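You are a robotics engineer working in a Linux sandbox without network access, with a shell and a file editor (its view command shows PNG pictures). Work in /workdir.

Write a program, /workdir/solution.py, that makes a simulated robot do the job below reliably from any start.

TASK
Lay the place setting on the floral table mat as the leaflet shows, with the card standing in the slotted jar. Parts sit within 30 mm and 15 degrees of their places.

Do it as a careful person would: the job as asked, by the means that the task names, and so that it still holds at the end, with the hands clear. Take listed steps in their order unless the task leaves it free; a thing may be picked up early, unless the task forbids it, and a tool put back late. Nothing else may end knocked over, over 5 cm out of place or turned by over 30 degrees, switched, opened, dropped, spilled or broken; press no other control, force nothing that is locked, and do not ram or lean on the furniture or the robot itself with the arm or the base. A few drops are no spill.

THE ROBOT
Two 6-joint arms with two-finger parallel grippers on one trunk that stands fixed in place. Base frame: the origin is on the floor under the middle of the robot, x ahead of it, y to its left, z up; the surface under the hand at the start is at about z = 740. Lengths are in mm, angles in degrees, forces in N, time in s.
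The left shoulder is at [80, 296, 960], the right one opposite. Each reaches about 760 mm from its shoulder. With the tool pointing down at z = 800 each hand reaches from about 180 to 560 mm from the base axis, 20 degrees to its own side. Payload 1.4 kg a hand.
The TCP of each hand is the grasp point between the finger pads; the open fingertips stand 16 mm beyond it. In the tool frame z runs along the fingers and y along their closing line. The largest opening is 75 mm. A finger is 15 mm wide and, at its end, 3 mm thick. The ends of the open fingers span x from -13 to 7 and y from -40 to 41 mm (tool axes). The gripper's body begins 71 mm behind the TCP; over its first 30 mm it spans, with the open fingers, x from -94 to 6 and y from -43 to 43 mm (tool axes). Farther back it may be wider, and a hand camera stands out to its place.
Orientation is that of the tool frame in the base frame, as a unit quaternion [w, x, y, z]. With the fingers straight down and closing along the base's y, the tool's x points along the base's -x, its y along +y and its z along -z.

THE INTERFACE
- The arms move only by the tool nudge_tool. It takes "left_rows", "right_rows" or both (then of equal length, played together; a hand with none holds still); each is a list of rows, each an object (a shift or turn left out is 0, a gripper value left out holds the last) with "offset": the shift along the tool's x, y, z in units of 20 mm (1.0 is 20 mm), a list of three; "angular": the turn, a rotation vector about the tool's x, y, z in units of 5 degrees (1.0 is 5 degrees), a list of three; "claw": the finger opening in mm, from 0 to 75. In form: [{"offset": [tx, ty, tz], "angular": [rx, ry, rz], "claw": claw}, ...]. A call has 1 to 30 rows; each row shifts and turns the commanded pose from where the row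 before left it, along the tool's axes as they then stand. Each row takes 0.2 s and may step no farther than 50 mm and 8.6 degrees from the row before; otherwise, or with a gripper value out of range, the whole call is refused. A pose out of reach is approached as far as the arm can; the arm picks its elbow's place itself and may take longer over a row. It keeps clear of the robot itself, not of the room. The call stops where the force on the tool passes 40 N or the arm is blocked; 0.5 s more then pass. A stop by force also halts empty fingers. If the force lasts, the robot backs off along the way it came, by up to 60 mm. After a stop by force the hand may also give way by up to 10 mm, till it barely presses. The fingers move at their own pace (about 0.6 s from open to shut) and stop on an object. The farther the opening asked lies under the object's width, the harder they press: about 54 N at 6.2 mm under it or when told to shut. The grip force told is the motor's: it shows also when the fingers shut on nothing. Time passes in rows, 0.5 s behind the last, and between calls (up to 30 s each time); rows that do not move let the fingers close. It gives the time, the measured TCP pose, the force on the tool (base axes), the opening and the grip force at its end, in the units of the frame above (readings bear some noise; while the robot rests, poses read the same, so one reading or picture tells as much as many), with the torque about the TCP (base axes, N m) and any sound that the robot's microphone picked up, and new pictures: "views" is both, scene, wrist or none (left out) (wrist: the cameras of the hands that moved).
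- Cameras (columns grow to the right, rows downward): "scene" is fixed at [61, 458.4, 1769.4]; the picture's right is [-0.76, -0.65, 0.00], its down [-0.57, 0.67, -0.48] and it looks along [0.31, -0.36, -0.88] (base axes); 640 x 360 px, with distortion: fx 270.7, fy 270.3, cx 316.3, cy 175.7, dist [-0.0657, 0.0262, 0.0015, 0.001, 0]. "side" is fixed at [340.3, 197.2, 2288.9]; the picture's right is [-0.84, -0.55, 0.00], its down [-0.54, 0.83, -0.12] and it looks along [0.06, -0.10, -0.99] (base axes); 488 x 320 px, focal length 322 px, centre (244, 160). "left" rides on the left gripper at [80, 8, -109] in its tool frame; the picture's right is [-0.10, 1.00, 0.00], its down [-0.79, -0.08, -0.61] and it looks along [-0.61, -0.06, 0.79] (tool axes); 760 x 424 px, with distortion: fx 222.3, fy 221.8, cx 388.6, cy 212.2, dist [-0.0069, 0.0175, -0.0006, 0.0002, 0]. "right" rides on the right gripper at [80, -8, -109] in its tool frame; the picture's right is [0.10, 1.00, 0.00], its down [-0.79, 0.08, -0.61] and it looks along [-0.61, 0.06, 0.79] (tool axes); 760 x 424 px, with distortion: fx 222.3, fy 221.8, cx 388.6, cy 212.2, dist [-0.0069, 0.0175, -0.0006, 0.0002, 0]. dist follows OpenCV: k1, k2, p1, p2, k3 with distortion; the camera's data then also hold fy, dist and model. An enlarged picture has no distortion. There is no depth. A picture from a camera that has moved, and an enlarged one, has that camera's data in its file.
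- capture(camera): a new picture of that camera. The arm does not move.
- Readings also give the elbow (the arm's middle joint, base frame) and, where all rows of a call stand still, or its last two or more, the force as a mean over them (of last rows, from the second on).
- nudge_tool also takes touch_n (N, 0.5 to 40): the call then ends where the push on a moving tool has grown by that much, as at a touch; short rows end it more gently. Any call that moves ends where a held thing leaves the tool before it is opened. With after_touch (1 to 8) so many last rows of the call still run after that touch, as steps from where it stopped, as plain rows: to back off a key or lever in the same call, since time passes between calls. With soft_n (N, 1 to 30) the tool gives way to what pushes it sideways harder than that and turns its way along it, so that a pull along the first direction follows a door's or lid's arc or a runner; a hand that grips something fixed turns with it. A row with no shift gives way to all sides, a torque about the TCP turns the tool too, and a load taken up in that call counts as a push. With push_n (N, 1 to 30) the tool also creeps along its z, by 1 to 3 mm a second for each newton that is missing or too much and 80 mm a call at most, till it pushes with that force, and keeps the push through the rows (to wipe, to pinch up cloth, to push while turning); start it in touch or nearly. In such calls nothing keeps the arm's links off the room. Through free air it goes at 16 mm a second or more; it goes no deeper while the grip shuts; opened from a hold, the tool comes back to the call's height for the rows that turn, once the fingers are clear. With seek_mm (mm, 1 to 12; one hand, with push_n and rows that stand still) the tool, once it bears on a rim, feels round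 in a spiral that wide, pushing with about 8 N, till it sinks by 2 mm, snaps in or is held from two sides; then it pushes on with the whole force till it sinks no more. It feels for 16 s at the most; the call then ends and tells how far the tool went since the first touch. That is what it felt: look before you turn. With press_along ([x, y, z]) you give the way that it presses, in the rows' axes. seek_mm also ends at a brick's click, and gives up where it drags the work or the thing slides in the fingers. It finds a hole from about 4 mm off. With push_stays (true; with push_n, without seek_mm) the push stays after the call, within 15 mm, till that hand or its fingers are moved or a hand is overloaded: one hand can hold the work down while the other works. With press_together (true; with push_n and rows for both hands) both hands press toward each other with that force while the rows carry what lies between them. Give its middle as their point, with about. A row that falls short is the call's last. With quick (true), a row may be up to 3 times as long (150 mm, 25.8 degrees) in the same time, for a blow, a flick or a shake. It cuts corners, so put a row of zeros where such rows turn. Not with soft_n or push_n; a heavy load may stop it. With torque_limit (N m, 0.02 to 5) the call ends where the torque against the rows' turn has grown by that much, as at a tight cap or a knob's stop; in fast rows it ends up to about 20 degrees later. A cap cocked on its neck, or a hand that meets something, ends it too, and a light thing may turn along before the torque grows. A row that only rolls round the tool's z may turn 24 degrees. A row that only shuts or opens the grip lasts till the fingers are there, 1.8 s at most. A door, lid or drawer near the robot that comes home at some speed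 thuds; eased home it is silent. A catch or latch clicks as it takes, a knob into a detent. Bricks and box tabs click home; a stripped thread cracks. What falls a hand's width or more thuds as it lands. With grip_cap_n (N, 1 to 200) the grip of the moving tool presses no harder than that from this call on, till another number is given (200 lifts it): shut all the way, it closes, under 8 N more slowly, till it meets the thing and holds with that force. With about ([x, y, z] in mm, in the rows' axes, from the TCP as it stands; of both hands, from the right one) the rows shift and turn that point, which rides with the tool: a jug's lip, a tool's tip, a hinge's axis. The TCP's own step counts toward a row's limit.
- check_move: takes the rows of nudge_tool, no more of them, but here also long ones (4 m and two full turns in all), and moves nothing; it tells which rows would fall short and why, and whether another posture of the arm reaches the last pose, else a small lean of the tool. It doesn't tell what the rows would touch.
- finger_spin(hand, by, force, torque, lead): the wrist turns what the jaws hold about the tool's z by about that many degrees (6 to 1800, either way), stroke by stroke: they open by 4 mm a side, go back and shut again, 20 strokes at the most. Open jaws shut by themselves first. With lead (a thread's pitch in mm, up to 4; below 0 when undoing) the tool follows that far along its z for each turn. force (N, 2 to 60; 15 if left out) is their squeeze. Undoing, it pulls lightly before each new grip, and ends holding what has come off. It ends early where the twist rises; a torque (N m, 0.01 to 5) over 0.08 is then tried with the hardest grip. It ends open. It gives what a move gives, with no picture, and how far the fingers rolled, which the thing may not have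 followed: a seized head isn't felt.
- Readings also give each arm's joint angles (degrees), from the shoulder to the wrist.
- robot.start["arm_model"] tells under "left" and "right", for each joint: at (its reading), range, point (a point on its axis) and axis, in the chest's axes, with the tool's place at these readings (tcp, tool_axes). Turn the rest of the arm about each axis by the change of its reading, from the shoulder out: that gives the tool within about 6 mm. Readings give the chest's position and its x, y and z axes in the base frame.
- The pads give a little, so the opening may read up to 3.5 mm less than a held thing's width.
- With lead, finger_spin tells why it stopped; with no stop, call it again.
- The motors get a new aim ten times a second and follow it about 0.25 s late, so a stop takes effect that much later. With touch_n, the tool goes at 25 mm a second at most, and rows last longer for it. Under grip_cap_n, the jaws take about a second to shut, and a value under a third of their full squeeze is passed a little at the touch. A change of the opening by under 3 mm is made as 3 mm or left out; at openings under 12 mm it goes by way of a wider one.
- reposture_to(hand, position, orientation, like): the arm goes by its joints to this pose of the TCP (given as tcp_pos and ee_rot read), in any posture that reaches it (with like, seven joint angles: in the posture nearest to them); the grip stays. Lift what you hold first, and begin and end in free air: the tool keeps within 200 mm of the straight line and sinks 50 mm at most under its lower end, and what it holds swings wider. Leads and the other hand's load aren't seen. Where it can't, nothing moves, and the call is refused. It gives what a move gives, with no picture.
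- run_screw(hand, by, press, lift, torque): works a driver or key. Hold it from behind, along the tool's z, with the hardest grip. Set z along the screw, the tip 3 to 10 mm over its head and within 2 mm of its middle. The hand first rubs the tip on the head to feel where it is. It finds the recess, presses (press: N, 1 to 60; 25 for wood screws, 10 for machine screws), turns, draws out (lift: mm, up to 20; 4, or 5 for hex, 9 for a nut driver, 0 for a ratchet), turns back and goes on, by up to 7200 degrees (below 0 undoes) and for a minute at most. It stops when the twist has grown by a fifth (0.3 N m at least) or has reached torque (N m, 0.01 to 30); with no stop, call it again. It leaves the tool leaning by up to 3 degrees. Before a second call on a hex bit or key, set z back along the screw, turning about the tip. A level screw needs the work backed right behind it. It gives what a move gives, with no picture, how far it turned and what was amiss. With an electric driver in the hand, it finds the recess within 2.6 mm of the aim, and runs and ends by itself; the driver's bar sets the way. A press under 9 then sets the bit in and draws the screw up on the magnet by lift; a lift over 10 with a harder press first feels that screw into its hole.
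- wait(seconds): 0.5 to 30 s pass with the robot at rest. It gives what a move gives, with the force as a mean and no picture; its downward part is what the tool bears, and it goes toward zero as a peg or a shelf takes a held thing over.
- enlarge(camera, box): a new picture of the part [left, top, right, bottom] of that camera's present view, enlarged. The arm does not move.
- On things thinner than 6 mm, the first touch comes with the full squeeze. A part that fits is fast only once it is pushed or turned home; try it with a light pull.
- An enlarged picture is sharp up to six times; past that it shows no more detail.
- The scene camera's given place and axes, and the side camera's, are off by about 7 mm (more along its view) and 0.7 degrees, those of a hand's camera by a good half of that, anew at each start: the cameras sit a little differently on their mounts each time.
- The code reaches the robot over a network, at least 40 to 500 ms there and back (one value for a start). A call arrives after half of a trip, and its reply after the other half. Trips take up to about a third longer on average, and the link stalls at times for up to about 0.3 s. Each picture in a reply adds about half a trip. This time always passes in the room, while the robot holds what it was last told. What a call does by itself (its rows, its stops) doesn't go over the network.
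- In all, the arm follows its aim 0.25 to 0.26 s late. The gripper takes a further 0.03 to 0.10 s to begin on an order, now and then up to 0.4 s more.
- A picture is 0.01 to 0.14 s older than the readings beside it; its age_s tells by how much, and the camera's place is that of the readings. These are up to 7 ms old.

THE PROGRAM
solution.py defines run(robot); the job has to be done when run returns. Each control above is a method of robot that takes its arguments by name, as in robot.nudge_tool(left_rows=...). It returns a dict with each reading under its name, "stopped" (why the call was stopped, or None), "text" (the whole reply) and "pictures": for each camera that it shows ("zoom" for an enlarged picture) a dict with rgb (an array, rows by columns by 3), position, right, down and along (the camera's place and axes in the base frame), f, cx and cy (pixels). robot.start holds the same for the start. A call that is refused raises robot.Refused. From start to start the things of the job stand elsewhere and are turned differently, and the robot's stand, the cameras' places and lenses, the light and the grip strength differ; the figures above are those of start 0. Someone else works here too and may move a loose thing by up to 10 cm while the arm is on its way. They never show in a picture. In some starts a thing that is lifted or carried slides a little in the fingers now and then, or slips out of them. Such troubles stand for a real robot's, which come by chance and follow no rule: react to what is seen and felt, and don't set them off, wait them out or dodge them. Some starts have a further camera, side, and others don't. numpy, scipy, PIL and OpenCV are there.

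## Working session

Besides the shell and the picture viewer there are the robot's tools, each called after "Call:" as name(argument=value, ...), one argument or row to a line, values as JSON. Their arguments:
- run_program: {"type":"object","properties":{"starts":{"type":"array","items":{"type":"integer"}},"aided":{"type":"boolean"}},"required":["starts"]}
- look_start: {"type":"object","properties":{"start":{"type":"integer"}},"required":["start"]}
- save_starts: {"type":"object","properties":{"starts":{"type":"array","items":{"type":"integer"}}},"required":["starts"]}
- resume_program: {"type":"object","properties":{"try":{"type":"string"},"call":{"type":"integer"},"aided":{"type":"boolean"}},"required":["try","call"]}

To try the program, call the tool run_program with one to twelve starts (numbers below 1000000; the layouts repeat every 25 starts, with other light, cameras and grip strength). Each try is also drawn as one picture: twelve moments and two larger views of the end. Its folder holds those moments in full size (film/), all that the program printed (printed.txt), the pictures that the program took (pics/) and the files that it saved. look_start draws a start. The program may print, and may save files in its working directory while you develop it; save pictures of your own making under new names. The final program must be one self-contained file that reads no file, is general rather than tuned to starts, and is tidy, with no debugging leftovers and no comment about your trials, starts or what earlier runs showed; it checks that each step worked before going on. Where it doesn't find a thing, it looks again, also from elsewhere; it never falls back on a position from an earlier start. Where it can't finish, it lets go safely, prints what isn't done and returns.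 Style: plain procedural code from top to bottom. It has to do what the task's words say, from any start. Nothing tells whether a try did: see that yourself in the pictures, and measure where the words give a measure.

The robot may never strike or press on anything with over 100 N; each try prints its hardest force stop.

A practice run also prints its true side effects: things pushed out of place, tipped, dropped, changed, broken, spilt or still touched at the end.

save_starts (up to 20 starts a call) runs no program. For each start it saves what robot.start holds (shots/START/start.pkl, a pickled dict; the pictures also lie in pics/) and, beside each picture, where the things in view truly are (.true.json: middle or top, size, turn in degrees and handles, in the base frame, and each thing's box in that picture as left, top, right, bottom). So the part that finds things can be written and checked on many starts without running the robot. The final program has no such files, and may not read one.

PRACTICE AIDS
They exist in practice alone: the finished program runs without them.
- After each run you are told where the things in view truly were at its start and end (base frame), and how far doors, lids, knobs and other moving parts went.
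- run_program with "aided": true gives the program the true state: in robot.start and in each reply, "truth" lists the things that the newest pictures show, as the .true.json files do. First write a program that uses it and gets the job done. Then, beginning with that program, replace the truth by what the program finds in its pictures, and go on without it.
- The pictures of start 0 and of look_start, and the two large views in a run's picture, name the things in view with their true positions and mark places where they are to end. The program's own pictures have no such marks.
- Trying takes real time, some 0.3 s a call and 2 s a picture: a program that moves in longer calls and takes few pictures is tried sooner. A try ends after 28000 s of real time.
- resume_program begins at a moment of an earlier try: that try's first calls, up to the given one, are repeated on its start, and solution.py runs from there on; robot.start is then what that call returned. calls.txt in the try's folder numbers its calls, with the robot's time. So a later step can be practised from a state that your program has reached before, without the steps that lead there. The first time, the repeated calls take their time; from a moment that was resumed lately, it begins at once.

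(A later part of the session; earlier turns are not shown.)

View /workdir/view/mont0.png

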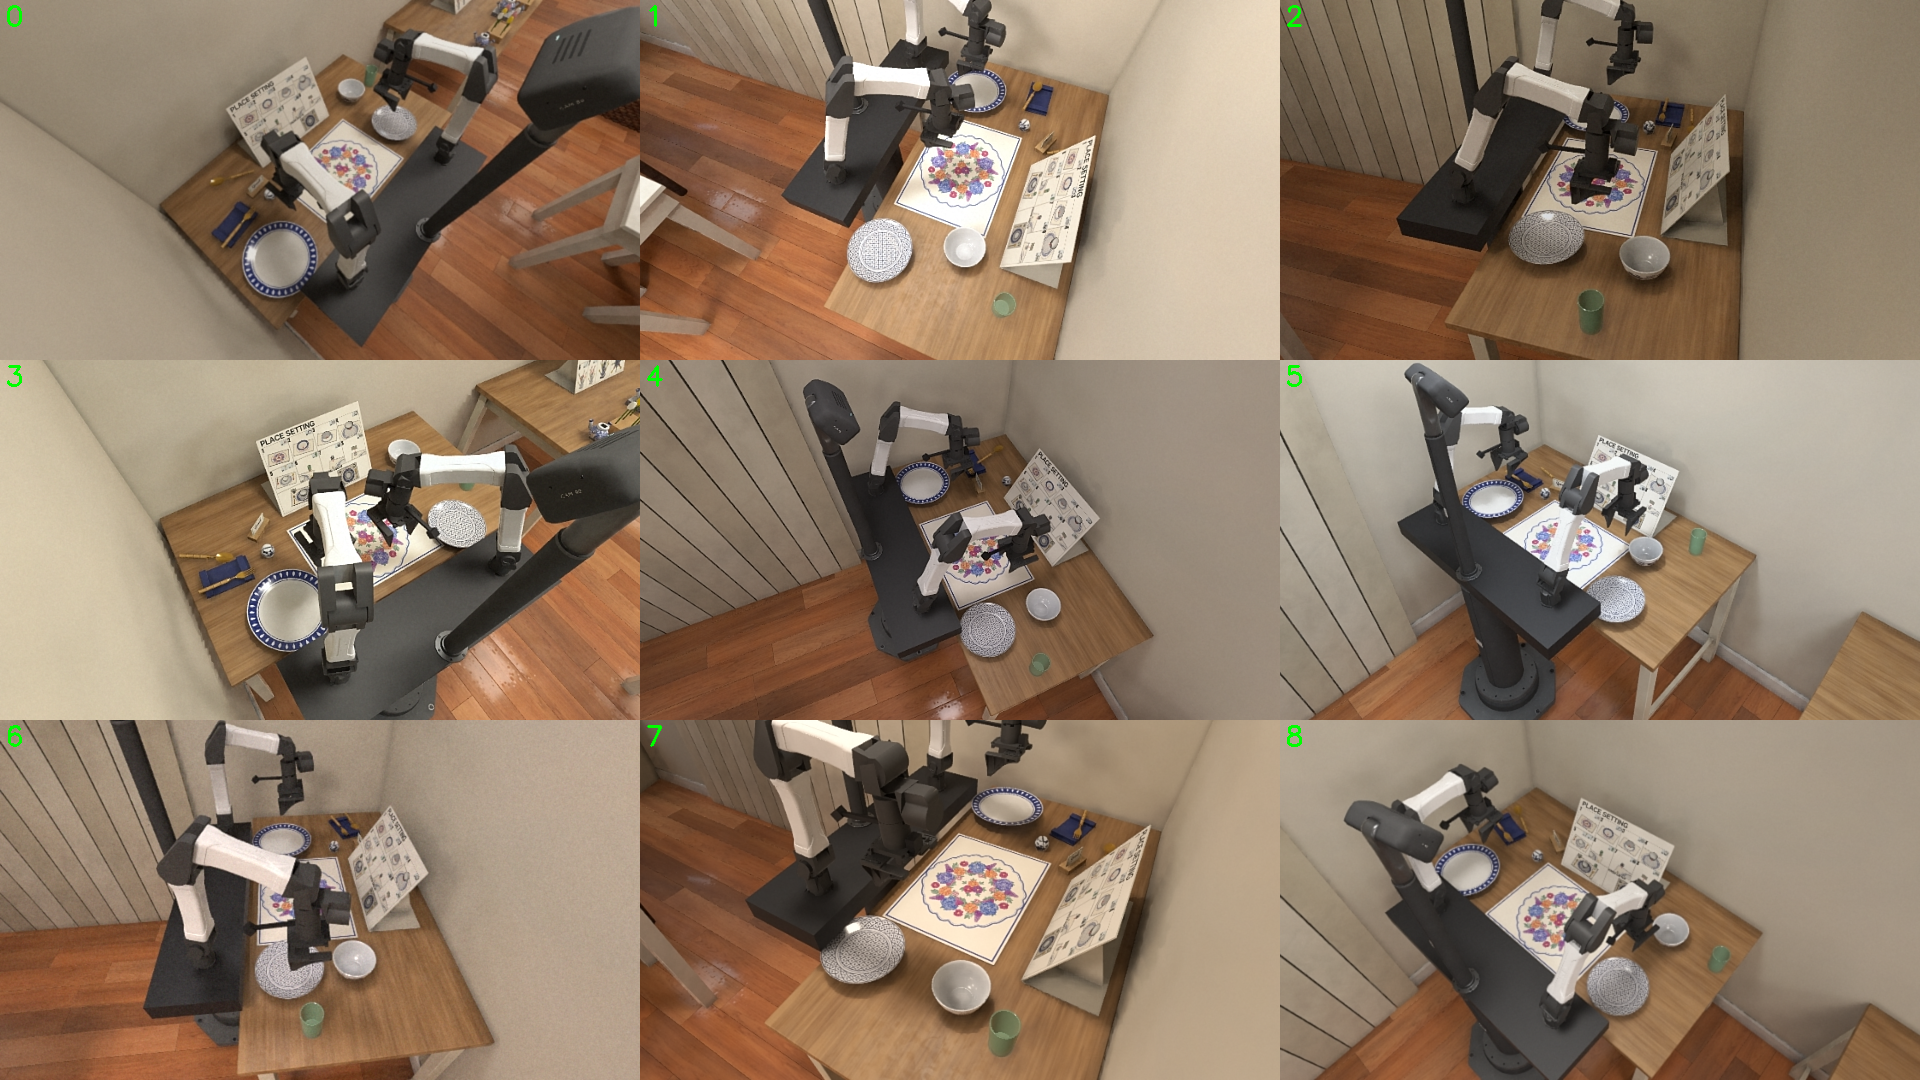

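View /workdir/view/mont1.png

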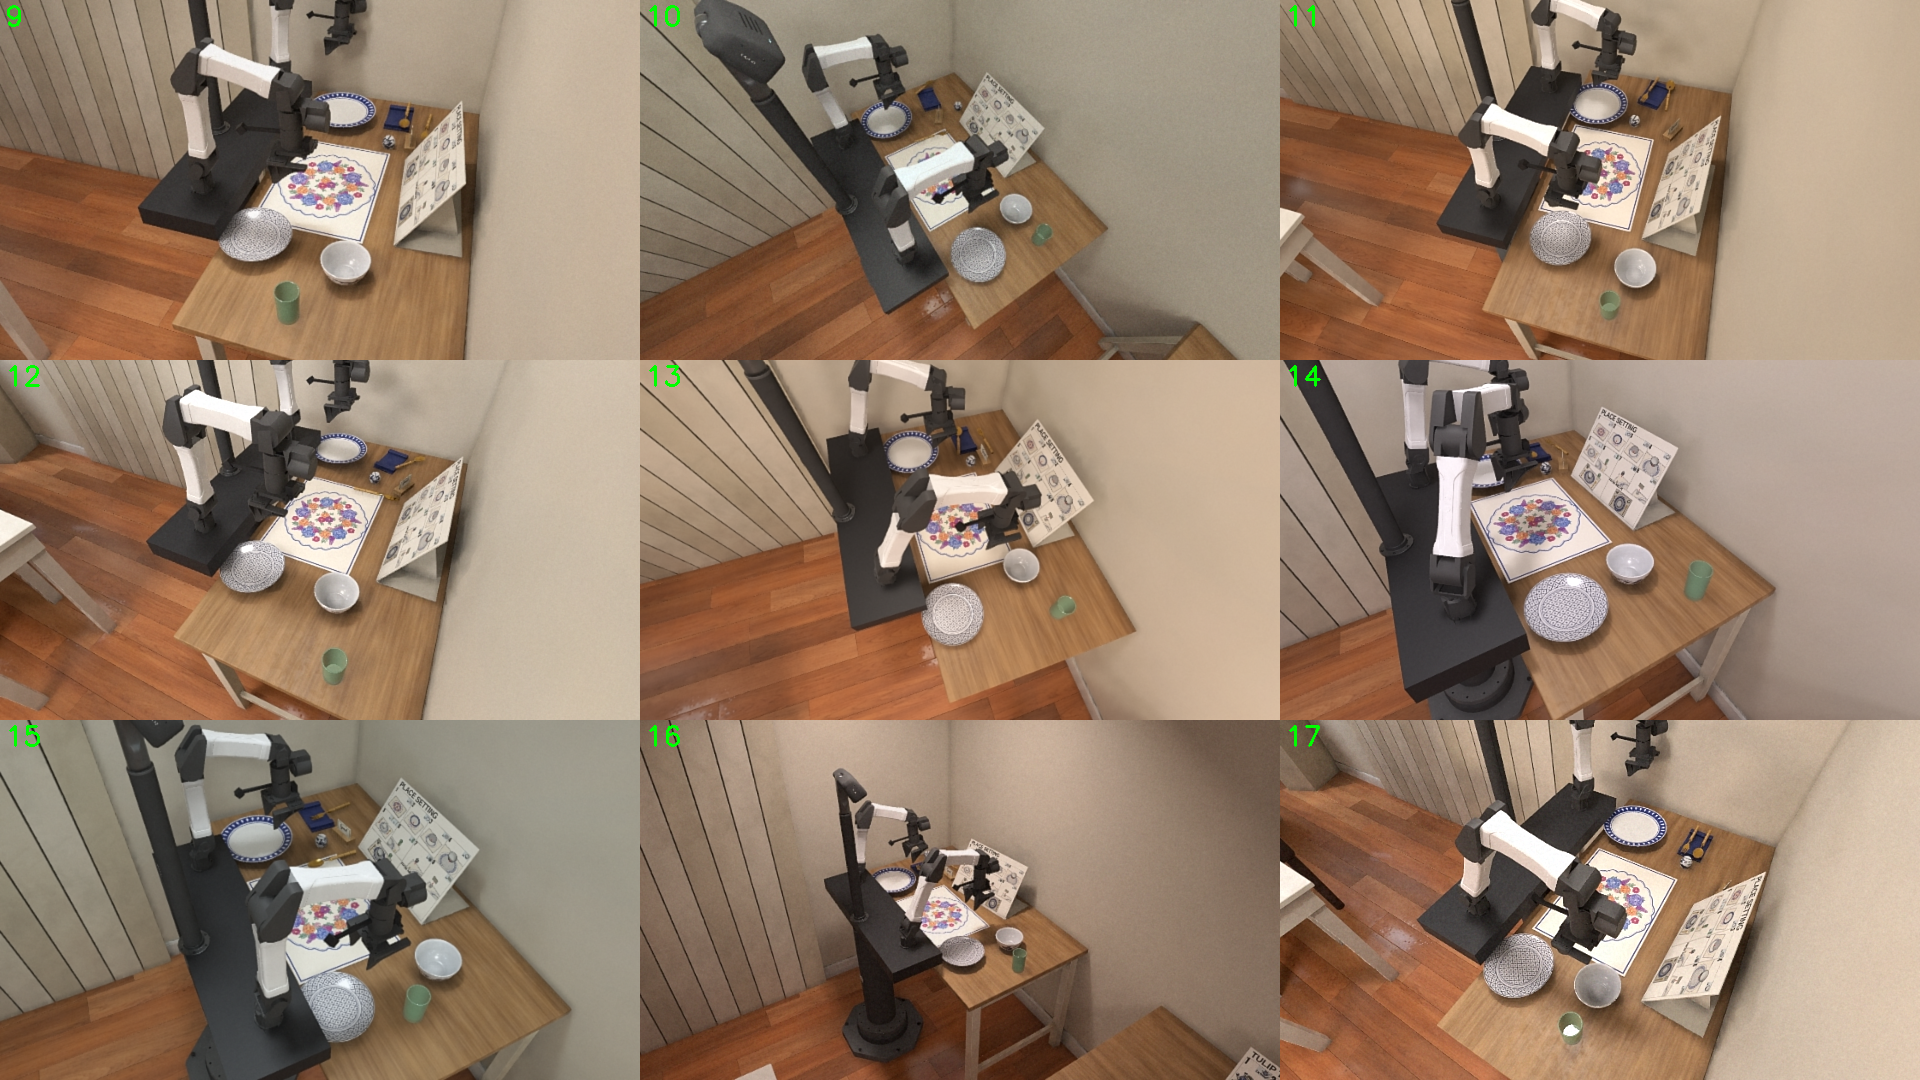

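```bash
cd /workdir; cat > tools/summ2.py <<'E'
import pickle,json,glob,numpy as np
names=['floral table mat','place setting leaflet','blue-rimmed plate','small lattice plate','blue floral bowl','green glass','slotted jar','green-edged card','cutlery rest','bamboo fork','bamboo spoon']
print(names)
for s in range(25):
    d=pickle.load(open(f'shots/{s}/start.pkl','rb'))
    T={}
    for f in glob.glob(f'shots/{s}/pics/*.true.json'):
        for t in json.load(open(f))['things']:
            T[t['name']]=t
    o=[]
    for n in names:
        if n in T:
            t=T[n];c=t['centre']
            o.append(f"{c[0]:.0f},{c[1]:.0f}"+(f",{t['yaw']:.0f}" if n in names[1:2]+names[6:] else '')+(f",z{c[2]:.0f},t{t['tilt']}" if 'bamboo' in n else ''))
        else:o.append('-')
    print(s,'side' in d['pictures'],' | '.join(o), [n for n in T if n not in names+['plate riser','card block']])
E
python3 tools/summ2.py
cat > solution.py <<'E'
import numpy as np
def run(robot):
    s=robot.start
    p=s['pictures']['scene']
    print(s['text'])
    print(s.get('truth'))
    r=robot.enlarge(camera='scene',box=[240,30,390,180])
    print(r['text'])
    print({k:v for k,v in r['pictures']['zoom'].items() if k!='rgb'}, r['pictures']['zoom']['rgb'].shape)
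    r=robot.enlarge(camera='scene',box=[250,40,320,110])
    print({k:v for k,v in r['pictures']['zoom'].items() if k!='rgb'}, r['pictures']['zoom']['rgb'].shape)
    r=robot.enlarge(camera='scene',box=[0,0,640,360])
    print({k:v for k,v in r['pictures']['zoom'].items() if k!='rgb'}, r['pictures']['zoom']['rgb'].shape)
    r=robot.enlarge(camera='left',box=[0,0,760,424])
    print({k:v for k,v in r['pictures']['zoom'].items() if k!='rgb'}, r['pictures']['zoom']['rgb'].shape)
    print(r['text'])
    print(dir(robot))
E
```

```text
['floral table mat', 'place setting leaflet', 'blue-rimmed plate', 'small lattice plate', 'blue floral bowl', 'green glass', 'slotted jar', 'green-edged card', 'cutlery rest', 'bamboo fork', 'bamboo spoon']
0 True 366,-50 | - | 298,396 | 328,-393 | 601,-420 | 587,-566 | 513,240,-85 | 580,249,-88 | 533,417,-82 | 506,416,-172,z764,t0 | 702,287,-30,z746,t0 []
1 True 416,-50 | - | 329,330 | 289,-454 | 541,-349 | 708,-473 | 581,233,-110 | 687,182,-111 | 600,418,-88 | 784,195,-57,z746,t0 | 568,407,-8,z764,t2 []
2 True 366,0 | 698,16,-87 | 266,363 | 310,-322 | 588,-337 | 498,-540 | 485,354,-58 | 571,299,-97 | 549,498,-90 | 522,501,180,z764,t0 | 642,466,-175,z746,t0 []
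3 True 416,-50 | - | 305,315 | 278,-356 | 653,-407 | 411,-550 | 538,280,-103 | 645,265,-55 | 530,443,-95 | 504,448,175,z764,t0 | 637,475,147,z746,t0 []
4 True 366,-100 | 726,-93,-88 | 283,332 | 258,-454 | 493,-456 | 366,-649 | 675,191,176 | 539,226,-96 | 570,388,-90 | 543,390,180,z764,t0 | 691,404,-70,z749,t2 []
5 True 366,-50 | 721,-89,-89 | 328,353 | 257,-419 | 513,-355 | 692,-477 | 527,229,-111 | 607,208,-75 | 545,396,-90 | 518,399,180,z764,t0 | 655,314,170,z746,t0 []
6 True 366,50 | - | 298,384 | 298,-300 | 497,-302 | 349,-480 | 535,337,-109 | 658,340,-85 | 616,515,-74 | 589,510,-164,z764,t0 | 660,565,-173,z754,t4 []
7 True 366,0 | - | 292,428 | 241,-366 | 512,-352 | 640,-409 | 481,295,115 | 604,254,-110 | 549,456,-104 | 570,475,-176,z764,t2 | 687,341,-6,z746,t0 []
8 True 366,0 | 684,-19,-85 | 273,429 | 297,-358 | 586,-365 | 601,-563 | 527,277,-86 | 638,271,-116 | 556,506,-103 | 530,515,167,z764,t0 | 640,504,-26,z746,t0 []
9 True 366,-50 | - | 307,369 | 247,-366 | 520,-401 | 418,-568 | 525,226,-104 | 600,261,-86 | 532,430,-89 | 648,393,177,z746,t0 | 559,434,-179,z764,t0 []
10 True 366,0 | - | 298,426 | 302,-419 | 537,-352 | 552,-497 | 682,323,-124 | 554,316,-123 | - | 456,215,-100,z751,t0 | 601,576,-57,z760,t15 []
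11 True 366,0 | - | 260,349 | 317,-333 | 587,-384 | 538,-524 | 441,301,-100 | 611,290,-115 | 493,509,-103 | 467,517,167,z764,t0 | 557,512,3,z757,t6 []
12 True 366,0 | - | 252,439 | 249,-335 | 537,-330 | 610,-539 | 474,306,-62 | 605,303,-112 | 504,482,-103 | 509,216,-89,z751,t0 | 589,505,-34,z749,t3 []
13 True 366,-100 | 725,-100,-90 | 275,314 | 239,-468 | 529,-383 | 601,-571 | 538,187,-64 | 606,200,-90 | 551,345,-90 | 660,316,1,z746,t0 | 524,337,-17,z764,t3 []
14 True 366,50 | - | 318,407 | 289,-357 | 505,-322 | 624,-468 | 536,336,-82 | 621,344,-113 | 558,513,-92 | 676,529,6,z746,t0 | 532,549,-179,z764,t2 []
15 True 366,50 | - | 290,446 | 241,-302 | 569,-300 | 434,-395 | 514,353,-56 | 612,361,-82 | 566,518,-92 | 636,523,101,z750,t2 | 511,256,90,z751,t0 []
16 True 366,-50 | 698,-50,-81 | 286,332 | 289,-397 | 527,-450 | 465,-600 | 619,511,-129 | 614,244,-88 | 516,378,-92 | 482,346,-15,z764,t2 | 700,288,-171,z746,t0 []
17 True 366,0 | 721,-68,-92 | 277,394 | 254,-368 | 494,-313 | 493,-451 | 540,316,-176 | 710,232,-103 | 539,450,-91 | 512,453,179,z764,t0 | 566,453,179,z764,t0 []
18 True 366,-100 | 675,-91,-86 | 325,352 | 271,-479 | 535,-430 | 474,-619 | 741,327,118 | 571,217,-94 | 561,378,-93 | 534,382,177,z764,t0 | 588,380,177,z764,t0 []
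19 True 366,0 | - | 281,351 | 243,-392 | 516,-313 | 460,-505 | 523,286,-69 | 657,286,-93 | 571,461,-109 | 517,492,-18,z746,t0 | 672,408,-93,z749,t3 []
20 True 366,50 | - | 277,475 | 244,-301 | 626,-252 | 512,-455 | 517,359,-64 | 641,363,-107 | 539,537,-77 | 452,215,117,z751,t0 | 586,592,-5,z751,t10 []
21 True 366,50 | - | 327,490 | 275,-320 | 543,-291 | 550,-490 | 588,121,169 | 630,339,-94 | 556,501,-84 | 695,501,-66,z749,t2 | 333,266,81,z751,t0 []
22 True 416,-50 | - | 301,375 | 291,-425 | 576,-366 | 636,-517 | 578,230,-74 | 675,308,-122 | 542,371,-94 | 782,326,-61,z746,t0 | 569,373,176,z764,t0 []
23 True 416,-100 | 722,-101,-87 | 302,308 | 318,-443 | 593,-451 | 729,-523 | 500,271,-100 | 725,185,-99 | 633,358,-82 | 706,396,97,z750,t2 | 458,85,-116,z751,t0 []
24 True 416,-50 | - | 301,342 | 325,-451 | 553,-415 | 621,-581 | 486,225,-86 | 695,220,-69 | - | 512,119,-93,z751,t0 | 715,383,-85,z749,t2 []
```

Call:
run_program(
  starts=[3],
  aided=true,
)

```text
start 3: the program ran to its end; ended at 2 s after 4 calls; force stops 0; side effects: none; picture: runs/004_start3/film.png
truly, at the start (base frame, mm): blue-rimmed plate middle [305.0, 315.0, 780.0], turned -84.0 degrees; small lattice plate middle [278.0, -356.0, 780.0], turned -87.0 degrees; blue floral bowl middle [653.0, -407.0, 774.0], turned -132.0 degrees; bamboo fork middle [504.0, 448.0, 764.0], turned 175.0 degrees; bamboo spoon middle [637.0, 475.0, 746.0], turned 147.0 degrees; green glass middle [411.0, -550.0, 790.0], turned -90.0 degrees; slotted jar middle [538.0, 280.0, 761.0], turned -103.0 degrees; green-edged card middle [645.0, 265.0, 774.0], turned -55.0 degrees; floral table mat middle [416.0, -50.0, 742.0], turned -90.0 degrees; plate riser middle [278.0, -356.0, 755.0],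 turned -87.0 degrees; cutlery rest middle [530.0, 443.0, 749.0], turned -95.0 degrees
truly, at the end (base frame, mm): blue-rimmed plate middle [305.0, 315.0, 780.0], turned -84.0 degrees; small lattice plate middle [278.0, -356.0, 780.0], turned -87.0 degrees; blue floral bowl middle [653.0, -407.0, 774.0], turned -132.0 degrees; bamboo fork middle [504.0, 448.0, 764.0], turned 175.0 degrees; bamboo spoon middle [637.0, 475.0, 746.0], turned 147.0 degrees; green glass middle [411.0, -550.0, 790.0], turned -90.0 degrees; slotted jar middle [538.0, 280.0, 761.0], turned -103.0 degrees; green-edged card middle [645.0, 265.0, 774.0], turned -55.0 degrees; floral table mat middle [416.0, -50.0, 742.0], turned -90.0 degrees; plate riser middle [278.0, -356.0, 755.0], turned -87.0 degrees; cutlery rest middle [530.0, 443.0, 749.0], turned -95.0 degrees
746.0], 'size': [40.0, 193.0, 13.0], 'yaw': 147.0, 'tilt': 0, 'foot_top_z': [740.0, 753.0]}, {'name': 'green glass', 'centre': [411.0, -550.0, 790.0], 'size': [62.0, 62.0, 100.0], 'yaw': -90.0, 'tilt': 0, 'foot_top_z': [740.0, 840.0]}, {'name': 'slotted jar', 'centre': [538.0, 280.0, 761.0], 'size': [47.0, 46.0, 43.0], 'yaw': -103.0, 'tilt': 0, 'foot_top_z': [740.0, 783.0]}, {'name': 'green-edged card', 'centre': [645.0, 265.0, 774.0], 'size': [80.0, 1.0, 55.0], 'yaw': -55.0, 'tilt': 0, 'foot_top_z': [747.0, 802.0]}, {'name': 'floral table mat', 'centre': [416.0, -50.0, 742.0], 'size': [460.0, 350.0, 5.0], 'yaw': -90.0, 'tilt': 0, 'foot_top_z': [740.0, 745.0]}, {'name': 'plate riser', 'centre': [278.0, -356.0, 755.0], 'size': [110.0, 110.0, 30.0], 'yaw': -87.0, 'tilt': 0, 'foot_top_z': [740.0, 770.0]}, {'name': 'cutlery rest', 'centre': [530.0, 443.0, 749.0], 'size': [170.0, 100.0, 18.0], 'yaw': -95.0, 'tilt': 0, 'foot_top_z':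 [740.0, 758.0]}]
2.35 times; it has an f, cx and cy of its own
{'position': array([ -70.1,  443.4, 1822.5]), 'right': array([-0.518 , -0.8554,  0.    ]), 'down': array([-0.7155,  0.4333, -0.548 ]), 'along': array([ 0.4688, -0.2839, -0.8364]), 'f': 818.9, 'cx': 323.3, 'cy': 348.2, 'age_s': 0.077} (358, 640, 3)
{'position': array([ -70.1,  443.4, 1822.5]), 'right': array([-0.518 , -0.8554,  0.    ]), 'down': array([-0.7155,  0.4333, -0.548 ]), 'along': array([ 0.4688, -0.2839, -0.8364]), 'f': 1738.6, 'cx': 478.3, 'cy': 687.2, 'age_s': 0.059} (358, 640, 3)
{'position': array([ -70.1,  443.4, 1822.5]), 'right': array([-0.518 , -0.8554,  0.    ]), 'down': array([-0.7155,  0.4333, -0.548 ]), 'along': array([ 0.4688, -0.2839, -0.8364]), 'f': 331.8, 'cx': 317.3, 'cy': 175.7, 'age_s': 0.052} (358, 640, 3)
{'position': array([ 199.4,  191.2, 1117.4]), 'right': array([ 0.0985,  0.9951, -0.0065]), 'down': array([ 0.7885, -0.0741,  0.6105]), 'along': array([ 0.6071, -0.0654, -0.7919]), 'f': 222.3, 'cx': 385.9, 'cy': 210.5, 'age_s': 0.036} (422, 760, 3)
1.00 times; it has an f, cx and cy of its own
['Refused', '__class__', '__delattr__', '__dict__', '__dir__', '__doc__', '__eq__', '__firstlineno__', '__format__', '__ge__', '__getattr__', '__getattribute__', '__getstate__', '__gt__', '__hash__', '__init__', '__init_subclass__', '__le__', '__lt__', '__module__', '__ne__', '__new__', '__reduce__', '__reduce_ex__', '__repr__', '__setattr__', '__sizeof__', '__static_attributes__', '__str__', '__subclasshook__', '__weakref__', '_answer', '_n', 'start']
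```

View /workdir/runs/004_start3/film.png

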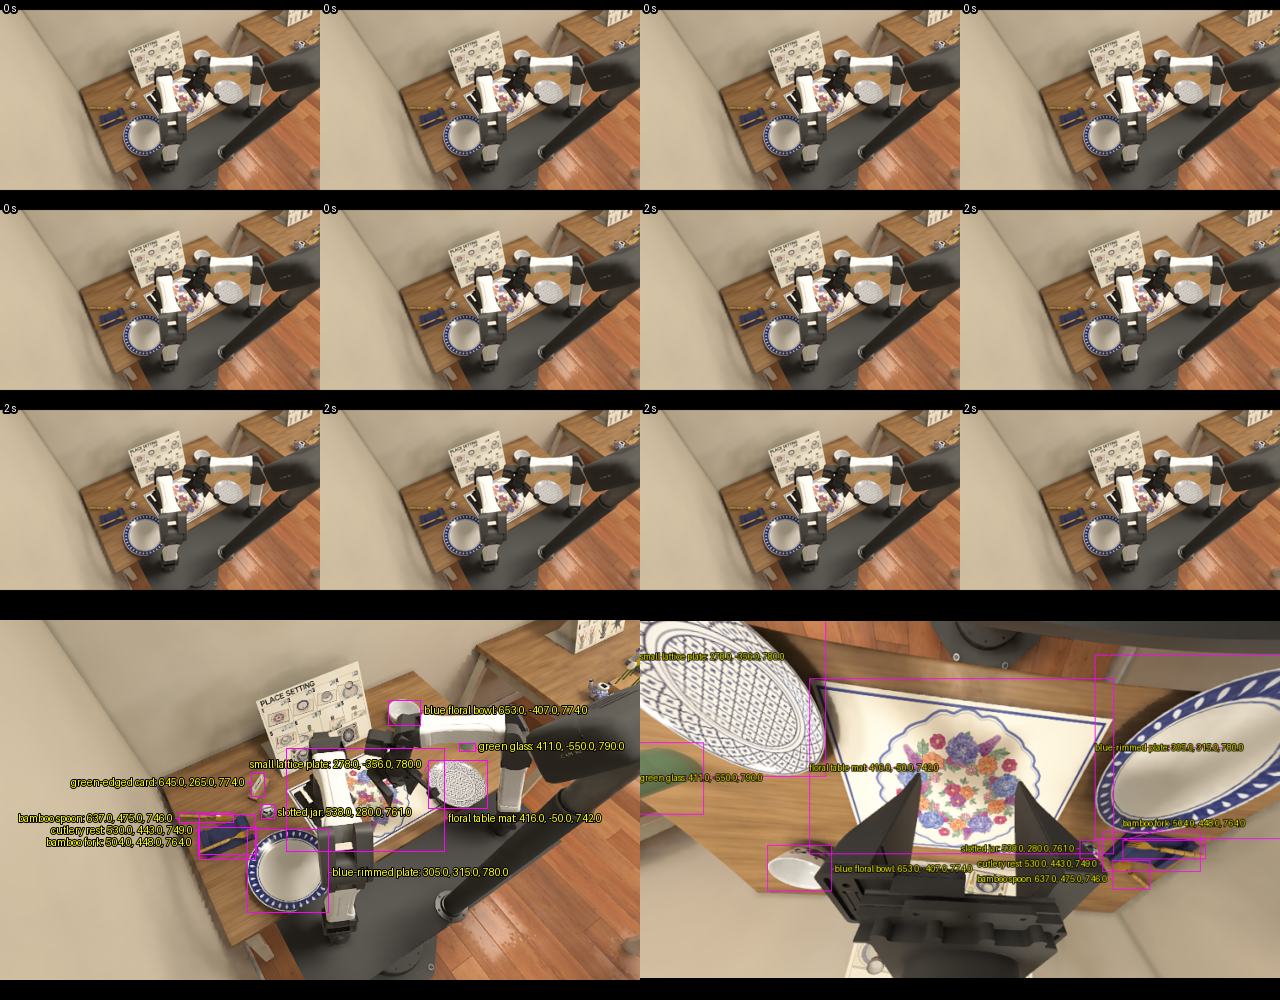

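```bash
cd /workdir; ls -R runs/004_start3; cat runs/004_start3/calls.txt
```

```text
runs/004_start3:
calls.txt
film
film.png
pics
printed.txt
solution.py

runs/004_start3/film:
00_0s.png
01_0s.png
02_0s.png
03_0s.png
04_0s.png
05_0s.png
06_2s.png
07_2s.png
08_2s.png
09_2s.png
10_2s.png
11_2s.png

runs/004_start3/pics:
000_left.json
000_left.png
000_right.json
000_right.png
000_scene.json
000_scene.png
000_side.json
000_side.png
001_zoom.json
001_zoom.png
002_zoom.json
002_zoom.png
003_zoom.json
003_zoom.png
004_zoom.json
004_zoom.png
1 0.3 s enlarge
2 0.9 s enlarge
3 1.5 s enlarge
4 2.1 s enlarge
```

```bash
cd /workdir; cat > tools/lib0.py <<'E'
import numpy as np, cv2, pickle
from scipy.spatial.transform import Rotation as Rot
DOWN=np.array([[-1.,0,0],[0,1,0],[0,0,-1]])
def q2R(q): return Rot.from_quat([q[1],q[2],q[3],q[0]]).as_matrix()
def rz(d): return Rot.from_euler('z',d,degrees=True).as_matrix()
def ry(d): return Rot.from_euler('y',d,degrees=True).as_matrix()
def rx(d): return Rot.from_euler('x',d,degrees=True).as_matrix()
def pose(r,h): return np.array(r[h+'_tcp_pos'],float),q2R(r[h+'_ee_rot'])
def rows_to(p0,R0,p1,R1,step=40,turn=7,claw=None):
    rv=Rot.from_matrix(R0.T@R1).as_rotvec(degrees=True)
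    n=int(max(1,np.ceil(np.linalg.norm(p1-p0)/step),np.ceil(np.linalg.norm(rv)/turn)))
    rows=[];R=R0
    for i in range(n):
        row={'offset':(R.T@(p1-p0)/n/20).tolist(),'angular':(rv/n/5).tolist()}
        if claw is not None: row['claw']=claw
        rows.append(row);R=R@Rot.from_rotvec(rv/n,degrees=True).as_matrix()
    return rows
def err(r,h,p,R):
    a,B=pose(r,h)
    return np.round(a-p,1),np.round(Rot.from_matrix(B@R.T).as_rotvec(degrees=True),2)
E
cat tools/lib0.py > solution.py; cat >> solution.py <<'E'
def run(robot):
    r=robot.start
    cmd={h:pose(r,h) for h in ('left','right')}
    def go(h,p,R,**k):
        nonlocal r
        p=np.array(p,float)
        rows=rows_to(*cmd[h],p,R)
        r=robot.nudge_tool(**{h+'_rows':rows},**k)
        cmd[h]=(p,R)
        print(h,p,err(r,h,p,R),r['stopped'],r[h+'_force'],r[h+'_joint angles'],r['clock'])
        return r
    go('left',[300,400,1050],DOWN)
    print(r['text'])
    go('right',[300,-300,1050],DOWN)
    go('right',[480,-50,1100],rz(20)@ry(-55)@DOWN,views='both')
    go('right',[480,-50,1100],rz(20)@ry(-55)@DOWN)
    go('right',[480,-50,1100],rz(20)@ry(-55)@DOWN)
    c=robot.capture(camera='right')['pictures']['right']
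    def proj(P):
        d=np.array(P)-c['position'];z=d@c['along']
        return np.array([c['cx']+c['f']*(d@c['right'])/z,c['cy']+c['f']*(d@c['down'])/z])
    L=np.array([722,-50,873.])
    for dy in (-130,0,130):
        for dz in (-70,60):
            u=proj(L+[dz*0.5,dy,dz])
            robot.enlarge(camera='right',box=[int(u[0]-70),int(u[1]-40),int(u[0]+70),int(u[1]+40)])
    print(robot.check_move(right_rows=rows_to(*cmd['right'],np.array([900,-300,760.]),DOWN,step=100))['text'])
E
```

```text
(no output)
```

Call:
run_program(
  starts=[5],
  aided=true,
)

```text
start 5: the program crashed; ended at 7 s after 7 calls; force stops 0; side effects: none; picture: runs/005_start5/film.png
truly, at the start (base frame, mm): blue-rimmed plate middle [328.0, 353.0, 780.0], turned -96.0 degrees; small lattice plate middle [257.0, -419.0, 780.0], turned -65.0 degrees; blue floral bowl middle [513.0, -355.0, 774.0], turned 161.0 degrees; bamboo fork middle [518.0, 399.0, 764.0], turned 180.0 degrees; bamboo spoon middle [655.0, 314.0, 746.0], turned 170.0 degrees; green glass middle [692.0, -477.0, 790.0], turned 62.0 degrees; slotted jar middle [527.0, 229.0, 761.0], turned -111.0 degrees; green-edged card middle [607.0, 208.0, 774.0], turned -75.0 degrees; plate riser middle [328.0, 353.0, 755.0], turned -96.0 degrees; cutlery rest middle [545.0, 396.0, 749.0], turned -90.0 degrees; floral table mat middle [366.0, -50.0, 742.0], turned -90.0 degrees; card block middle [607.0, 208.0, 750.0], turned -75.0 degrees; place setting leaflet middle [721.0, -89.0, 873.0], turned -89.0 degrees
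truly, at the end (base frame, mm): blue-rimmed plate middle [328.0, 353.0, 780.0], turned -96.0 degrees; small lattice plate middle [257.0, -419.0, 780.0], turned -65.0 degrees; blue floral bowl middle [513.0, -355.0, 774.0], turned 161.0 degrees; bamboo fork middle [518.0, 399.0, 764.0], turned 180.0 degrees; bamboo spoon middle [655.0, 314.0, 746.0], turned 170.0 degrees; green glass middle [692.0, -477.0, 790.0], turned 62.0 degrees; slotted jar middle [527.0, 229.0, 761.0], turned -111.0 degrees; green-edged card middle [607.0, 208.0, 774.0], turned -75.0 degrees; place setting leaflet middle [721.0, -89.0, 873.0], turned -89.0 degrees; floral table mat middle [366.0, -50.0, 742.0], turned -90.0 degrees; cutlery rest middle [545.0, 396.0, 749.0], turned -90.0 degrees; card block middle [607.0, 208.0, 750.0], turned -75.0 degrees
left [ 300.  400. 1050.] (array([  7.5, -19.4, -19.9]), array([0.  , 0.23, 0.11])) None [0.4, -0.6, -0.2] [-15.4, 7.7, 0.0, 84.9, 87.5, 90.0, -15.3] 1.6
clock: 1.6
left_tcp_pos: [307.5, 380.6, 1030.1]
left_ee_rot: [-0.002, -0.001, 1.0, 0.0]
left_force: [0.4, -0.6, -0.2]
left_torque: [0.06, 0.0, 0.03]
left_opening: 74.9
left_grip_force: 0.1
left_joint angles: [-15.4, 7.7, 0.0, 84.9, 87.5, 90.0, -15.3]
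left_elbow: [114.0, 315.1, 1222.1]
left hand out of reach, approached as far as the arm can: row 5 (row 5: joint 4 at its end (1 is at the shoulder); short by 27.0 mm and 0.0 degrees)
right_tcp_pos: [399.1, -299.2, 951.9]
right_ee_rot: [0.002, -0.003, 1.0, -0.002]
right_force: [0.5, -0.3, 0.2]
right_torque: [0.05, -0.01, -0.03]
right_opening: 74.9
right_grip_force: 0.1
right_joint angles: [0.2, 24.6, 0.0, 80.8, 74.3, 90.2, -0.1]
right_elbow: [190.0, -298.8, 1199.9]
left joints allow a turn about the tool's z of: [100.0, -140.0]
chest position: [0.0, 0.0, 960.1]
chest axes: [[1.0, 0.0, 0.0], [0.0, 1.0, 0.0], [0.0, 0.0, 1.0]]
right [ 300. -300. 1050.] (array([ 16.3,   0.9, -18.2]), array([ 0.  , -0.11,  0.23])) None [-0.7, -0.3, -0.7] [0.2, 7.2, 0.0, 85.1, 87.7, 90.0, 0.0] 3.0
right [ 480.  -50. 1100.] (array([ 14. ,  -1.3, -17.4]), array([ 0.06, -0.15, -0.11])) None [2.4, 2.7, 2.2] [32.6, 13.5, 0.0, 81.1, 30.9, 100.4, 7.4] 5.5
right [ 480.  -50. 1100.] (array([ 13.8,  -0.2, -17.5]), array([ 0.06, -0.15, -0.11])) None [1.0, -0.6, 1.1] [32.7, 13.6, 0.0, 81.1, 30.8, 100.5, 7.4] 6.3
right [ 480.  -50. 1100.] (array([ 13.8,  -0.2, -17.6]), array([ 0.11, -0.14,  0.04])) None [0.3, 0.0, 0.7] [32.7, 13.6, 0.0, 81.1, 30.8, 100.5, 7.4] 7.1
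Traceback (most recent call last):
  File "solution.py", line 46, in run
    robot.enlarge(camera='right',box=[int(u[0]-70),int(u[1]-40),int(u[0]+70),int(u[1]+40)])
    ~~~~~~~~~~~~~^^^^^^^^^^^^^^^^^^^^^^^^^^^^^^^^^^^^^^^^^^^^^^^^^^^^^^^^^^^^^^^^^^^^^^^^^^
Refused: -98 is not a number from 0 to 424
```

```bash
cd /workdir; cat tools/lib0.py > solution.py; cat >> solution.py <<'E'
def run(robot):
    r=robot.start
    cmd={h:pose(r,h) for h in ('left','right')}
    def go(h,p,R,**k):
        nonlocal r
        p=np.array(p,float)
        rows=rows_to(*cmd[h],p,R)
        r=robot.nudge_tool(**{h+'_rows':rows},**k)
        cmd[h]=(p,R)
        print(h,p,err(r,h,p,R),r['stopped'],r[h+'_force'],r[h+'_joint angles'],r['clock'])
        return r
    go('left',[320,400,1000],DOWN)
    go('right',[300,-300,1000],DOWN)
    go('right',[480,-90,1020],ry(-45)@DOWN,views='both')
    c=robot.capture(camera='right')['pictures']['right']
    def proj(P):
        d=np.array(P)-c['position'];z=d@c['along']
        return np.array([c['cx']+c['f']*(d@c['right'])/z,c['cy']+c['f']*(d@c['down'])/z])
    L=np.array([721,-89,873.])
    for dy in (-110,110):
        for dz in (-95,-10,70):
            u=proj(L+[dz*0.5,dy,dz])
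            print(u)
            u=np.clip(u,[90,50],[670,374])
            robot.enlarge(camera='right',box=[int(u[0]-90),int(u[1]-50),int(u[0]+90),int(u[1]+50)])
    print(robot.check_move(right_rows=rows_to(*cmd['right'],np.array([900,-300,760.]),DOWN,step=100))['text'])
E
```

```text
(no output)
```

Call:
run_program(
  starts=[5],
  aided=true,
)

```text
start 5: the program ran to its end; ended at 6 s after 11 calls; force stops 0; side effects: none; picture: runs/006_start5/film.png
truly, at the start (base frame, mm): blue-rimmed plate middle [328.0, 353.0, 780.0], turned -96.0 degrees; small lattice plate middle [257.0, -419.0, 780.0], turned -65.0 degrees; blue floral bowl middle [513.0, -355.0, 774.0], turned 161.0 degrees; bamboo fork middle [518.0, 399.0, 764.0], turned 180.0 degrees; bamboo spoon middle [655.0, 314.0, 746.0], turned 170.0 degrees; green glass middle [692.0, -477.0, 790.0], turned 62.0 degrees; slotted jar middle [527.0, 229.0, 761.0], turned -111.0 degrees; green-edged card middle [607.0, 208.0, 774.0], turned -75.0 degrees; plate riser middle [328.0, 353.0, 755.0], turned -96.0 degrees; cutlery rest middle [545.0, 396.0, 749.0], turned -90.0 degrees; floral table mat middle [366.0, -50.0, 742.0], turned -90.0 degrees; card block middle [607.0, 208.0, 750.0], turned -75.0 degrees; place setting leaflet middle [721.0, -89.0, 873.0], turned -89.0 degrees
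truly, at the end (base frame, mm): blue-rimmed plate middle [328.0, 353.0, 780.0], turned -96.0 degrees; small lattice plate middle [257.0, -419.0, 780.0], turned -65.0 degrees; blue floral bowl middle [513.0, -355.0, 774.0], turned 161.0 degrees; bamboo fork middle [518.0, 399.0, 764.0], turned 180.0 degrees; bamboo spoon middle [655.0, 314.0, 746.0], turned 170.0 degrees; green glass middle [692.0, -477.0, 790.0], turned 62.0 degrees; slotted jar middle [527.0, 229.0, 761.0], turned -111.0 degrees; green-edged card middle [607.0, 208.0, 774.0], turned -75.0 degrees; floral table mat middle [366.0, -50.0, 742.0], turned -90.0 degrees; place setting leaflet middle [721.0, -89.0, 873.0], turned -89.0 degrees; cutlery rest middle [545.0, 396.0, 749.0], turned -90.0 degrees; card block middle [607.0, 208.0, 750.0], turned -75.0 degrees
left [ 320.  400. 1000.] (array([-1.8, -0.9, -1.5]), array([0.11, 0.11, 0.23])) None [-2.0, -1.5, -1.4] [-18.1, 10.1, 0.0, 89.3, 80.6, 90.1, -17.9] 1.4
right [ 300. -300. 1000.] (array([ 0.8,  0.3, -1.4]), array([-0.23,  0.11,  0.11])) None [1.4, 0.2, 0.9] [0.2, 3.0, 0.0, 97.4, 79.8, 90.2, 0.1] 2.6
right [ 480.  -90. 1020.] (array([-0.7, -1.8, -2.4]), array([0.02, 0.44, 0.26])) None [-2.8, -2.1, -1.2] [31.9, 16.1, 0.0, 85.4, 38.4, 111.5, 23.7] 4.6
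[322.56414616  72.18924008]
[322.64266592 135.24799924]
[322.7059473  186.06891695]
[457.60573467  87.90860992]
[447.32343724 147.4880796 ]
[438.98986599 195.77590234]
right hand would fall short: row 3, 4, 5, 6, 7 (row 3: the arm can't take that pose from this posture; short by 51.0 mm and 4.0 degrees; no clear posture reaches the last pose from here)
```

```bash
cd /workdir; ls runs/006_start5/pics; python3 -c "
import cv2,glob,numpy as np
f=sorted(glob.glob('runs/006_start5/pics/*zoom.png'))
im=[cv2.imread(x)[::-1,::-1] for x in f]
print([i.shape for i in im])
cv2.imwrite('view/leaf.png',np.vstack([np.hstack([im[3+k],im[k]]) for k in (2,1,0)]))
"
```

```text
000_left.json
000_left.png
000_right.json
000_right.png
000_scene.json
000_scene.png
000_side.json
000_side.png
003_right.json
003_right.png
003_scene.json
003_scene.png
004_right.json
004_right.png
005_zoom.json
005_zoom.png
006_zoom.json
006_zoom.png
007_zoom.json
007_zoom.png
008_zoom.json
008_zoom.png
009_zoom.json
009_zoom.png
010_zoom.json
010_zoom.png
[(422, 760, 3), (422, 760, 3), (422, 760, 3), (422, 760, 3), (422, 760, 3), (422, 760, 3)]
```

View /workdir/view/leaf.png

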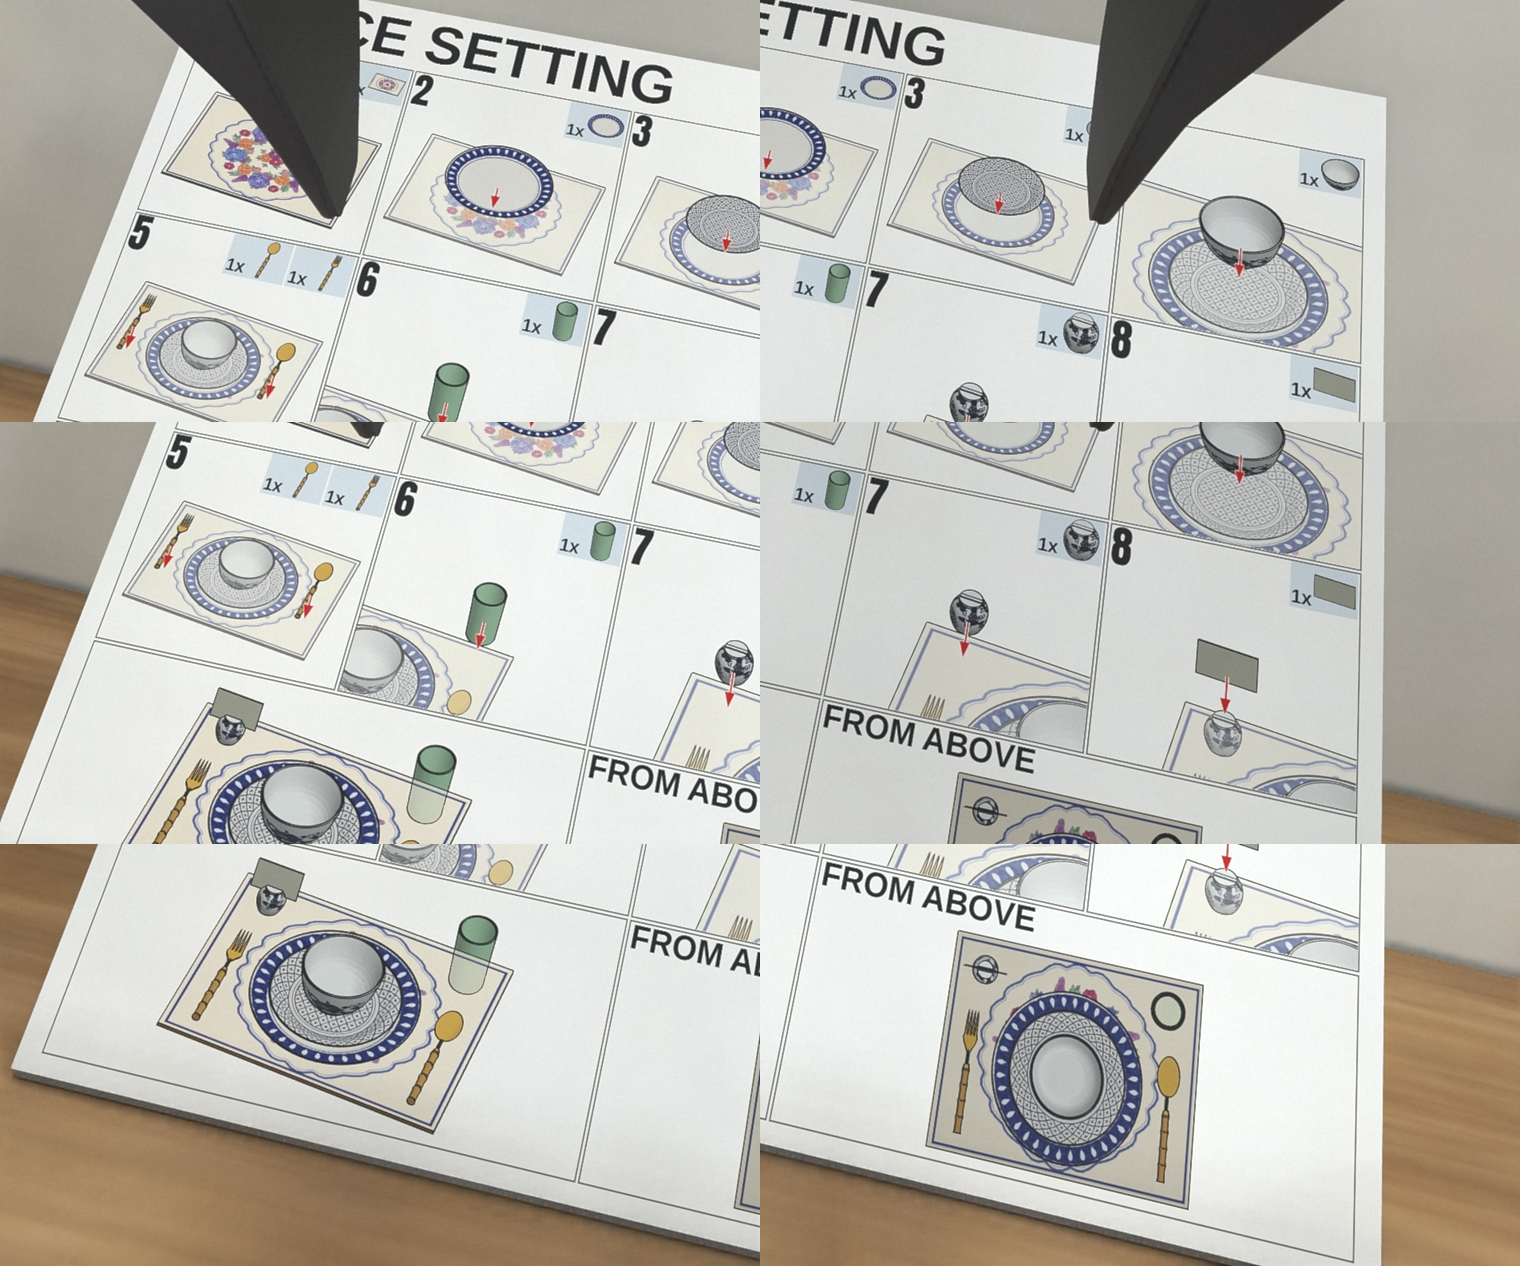

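```bash
cd /workdir; python3 -c "
import cv2,glob,numpy as np
im=cv2.imread('runs/006_start5/pics/005_zoom.png')[::-1,::-1].copy()
src=np.float32([[959-760,931-844],[1203-760,985-844],[1188.5-760,1208.5-844],[926-760,1145-844]])
S=2.5
dst=np.float32([[0,0],[460,0],[460,350],[0,350]])*S+50
H=cv2.getPerspectiveTransform(src,dst)
w=cv2.warpPerspective(im,H,(int(460*S+100),int(350*S+100)),flags=cv2.INTER_CUBIC)
for x in range(-200,201,50):
    u=int((x+230)*S+50);cv2.line(w,(u,0),(u,w.shape[0]),(0,200,0),1);cv2.putText(w,str(x),(u,15),0,.5,(0,0,255))
for y in range(-150,151,50):
    v=int((175-y)*S+50);cv2.line(w,(0,v),(w.shape[1],v),(0,200,0),1);cv2.putText(w,str(y),(0,v),0,.5,(0,0,255))
cv2.imwrite('view/plan.png',w)
"
```

```text
(no output)
```

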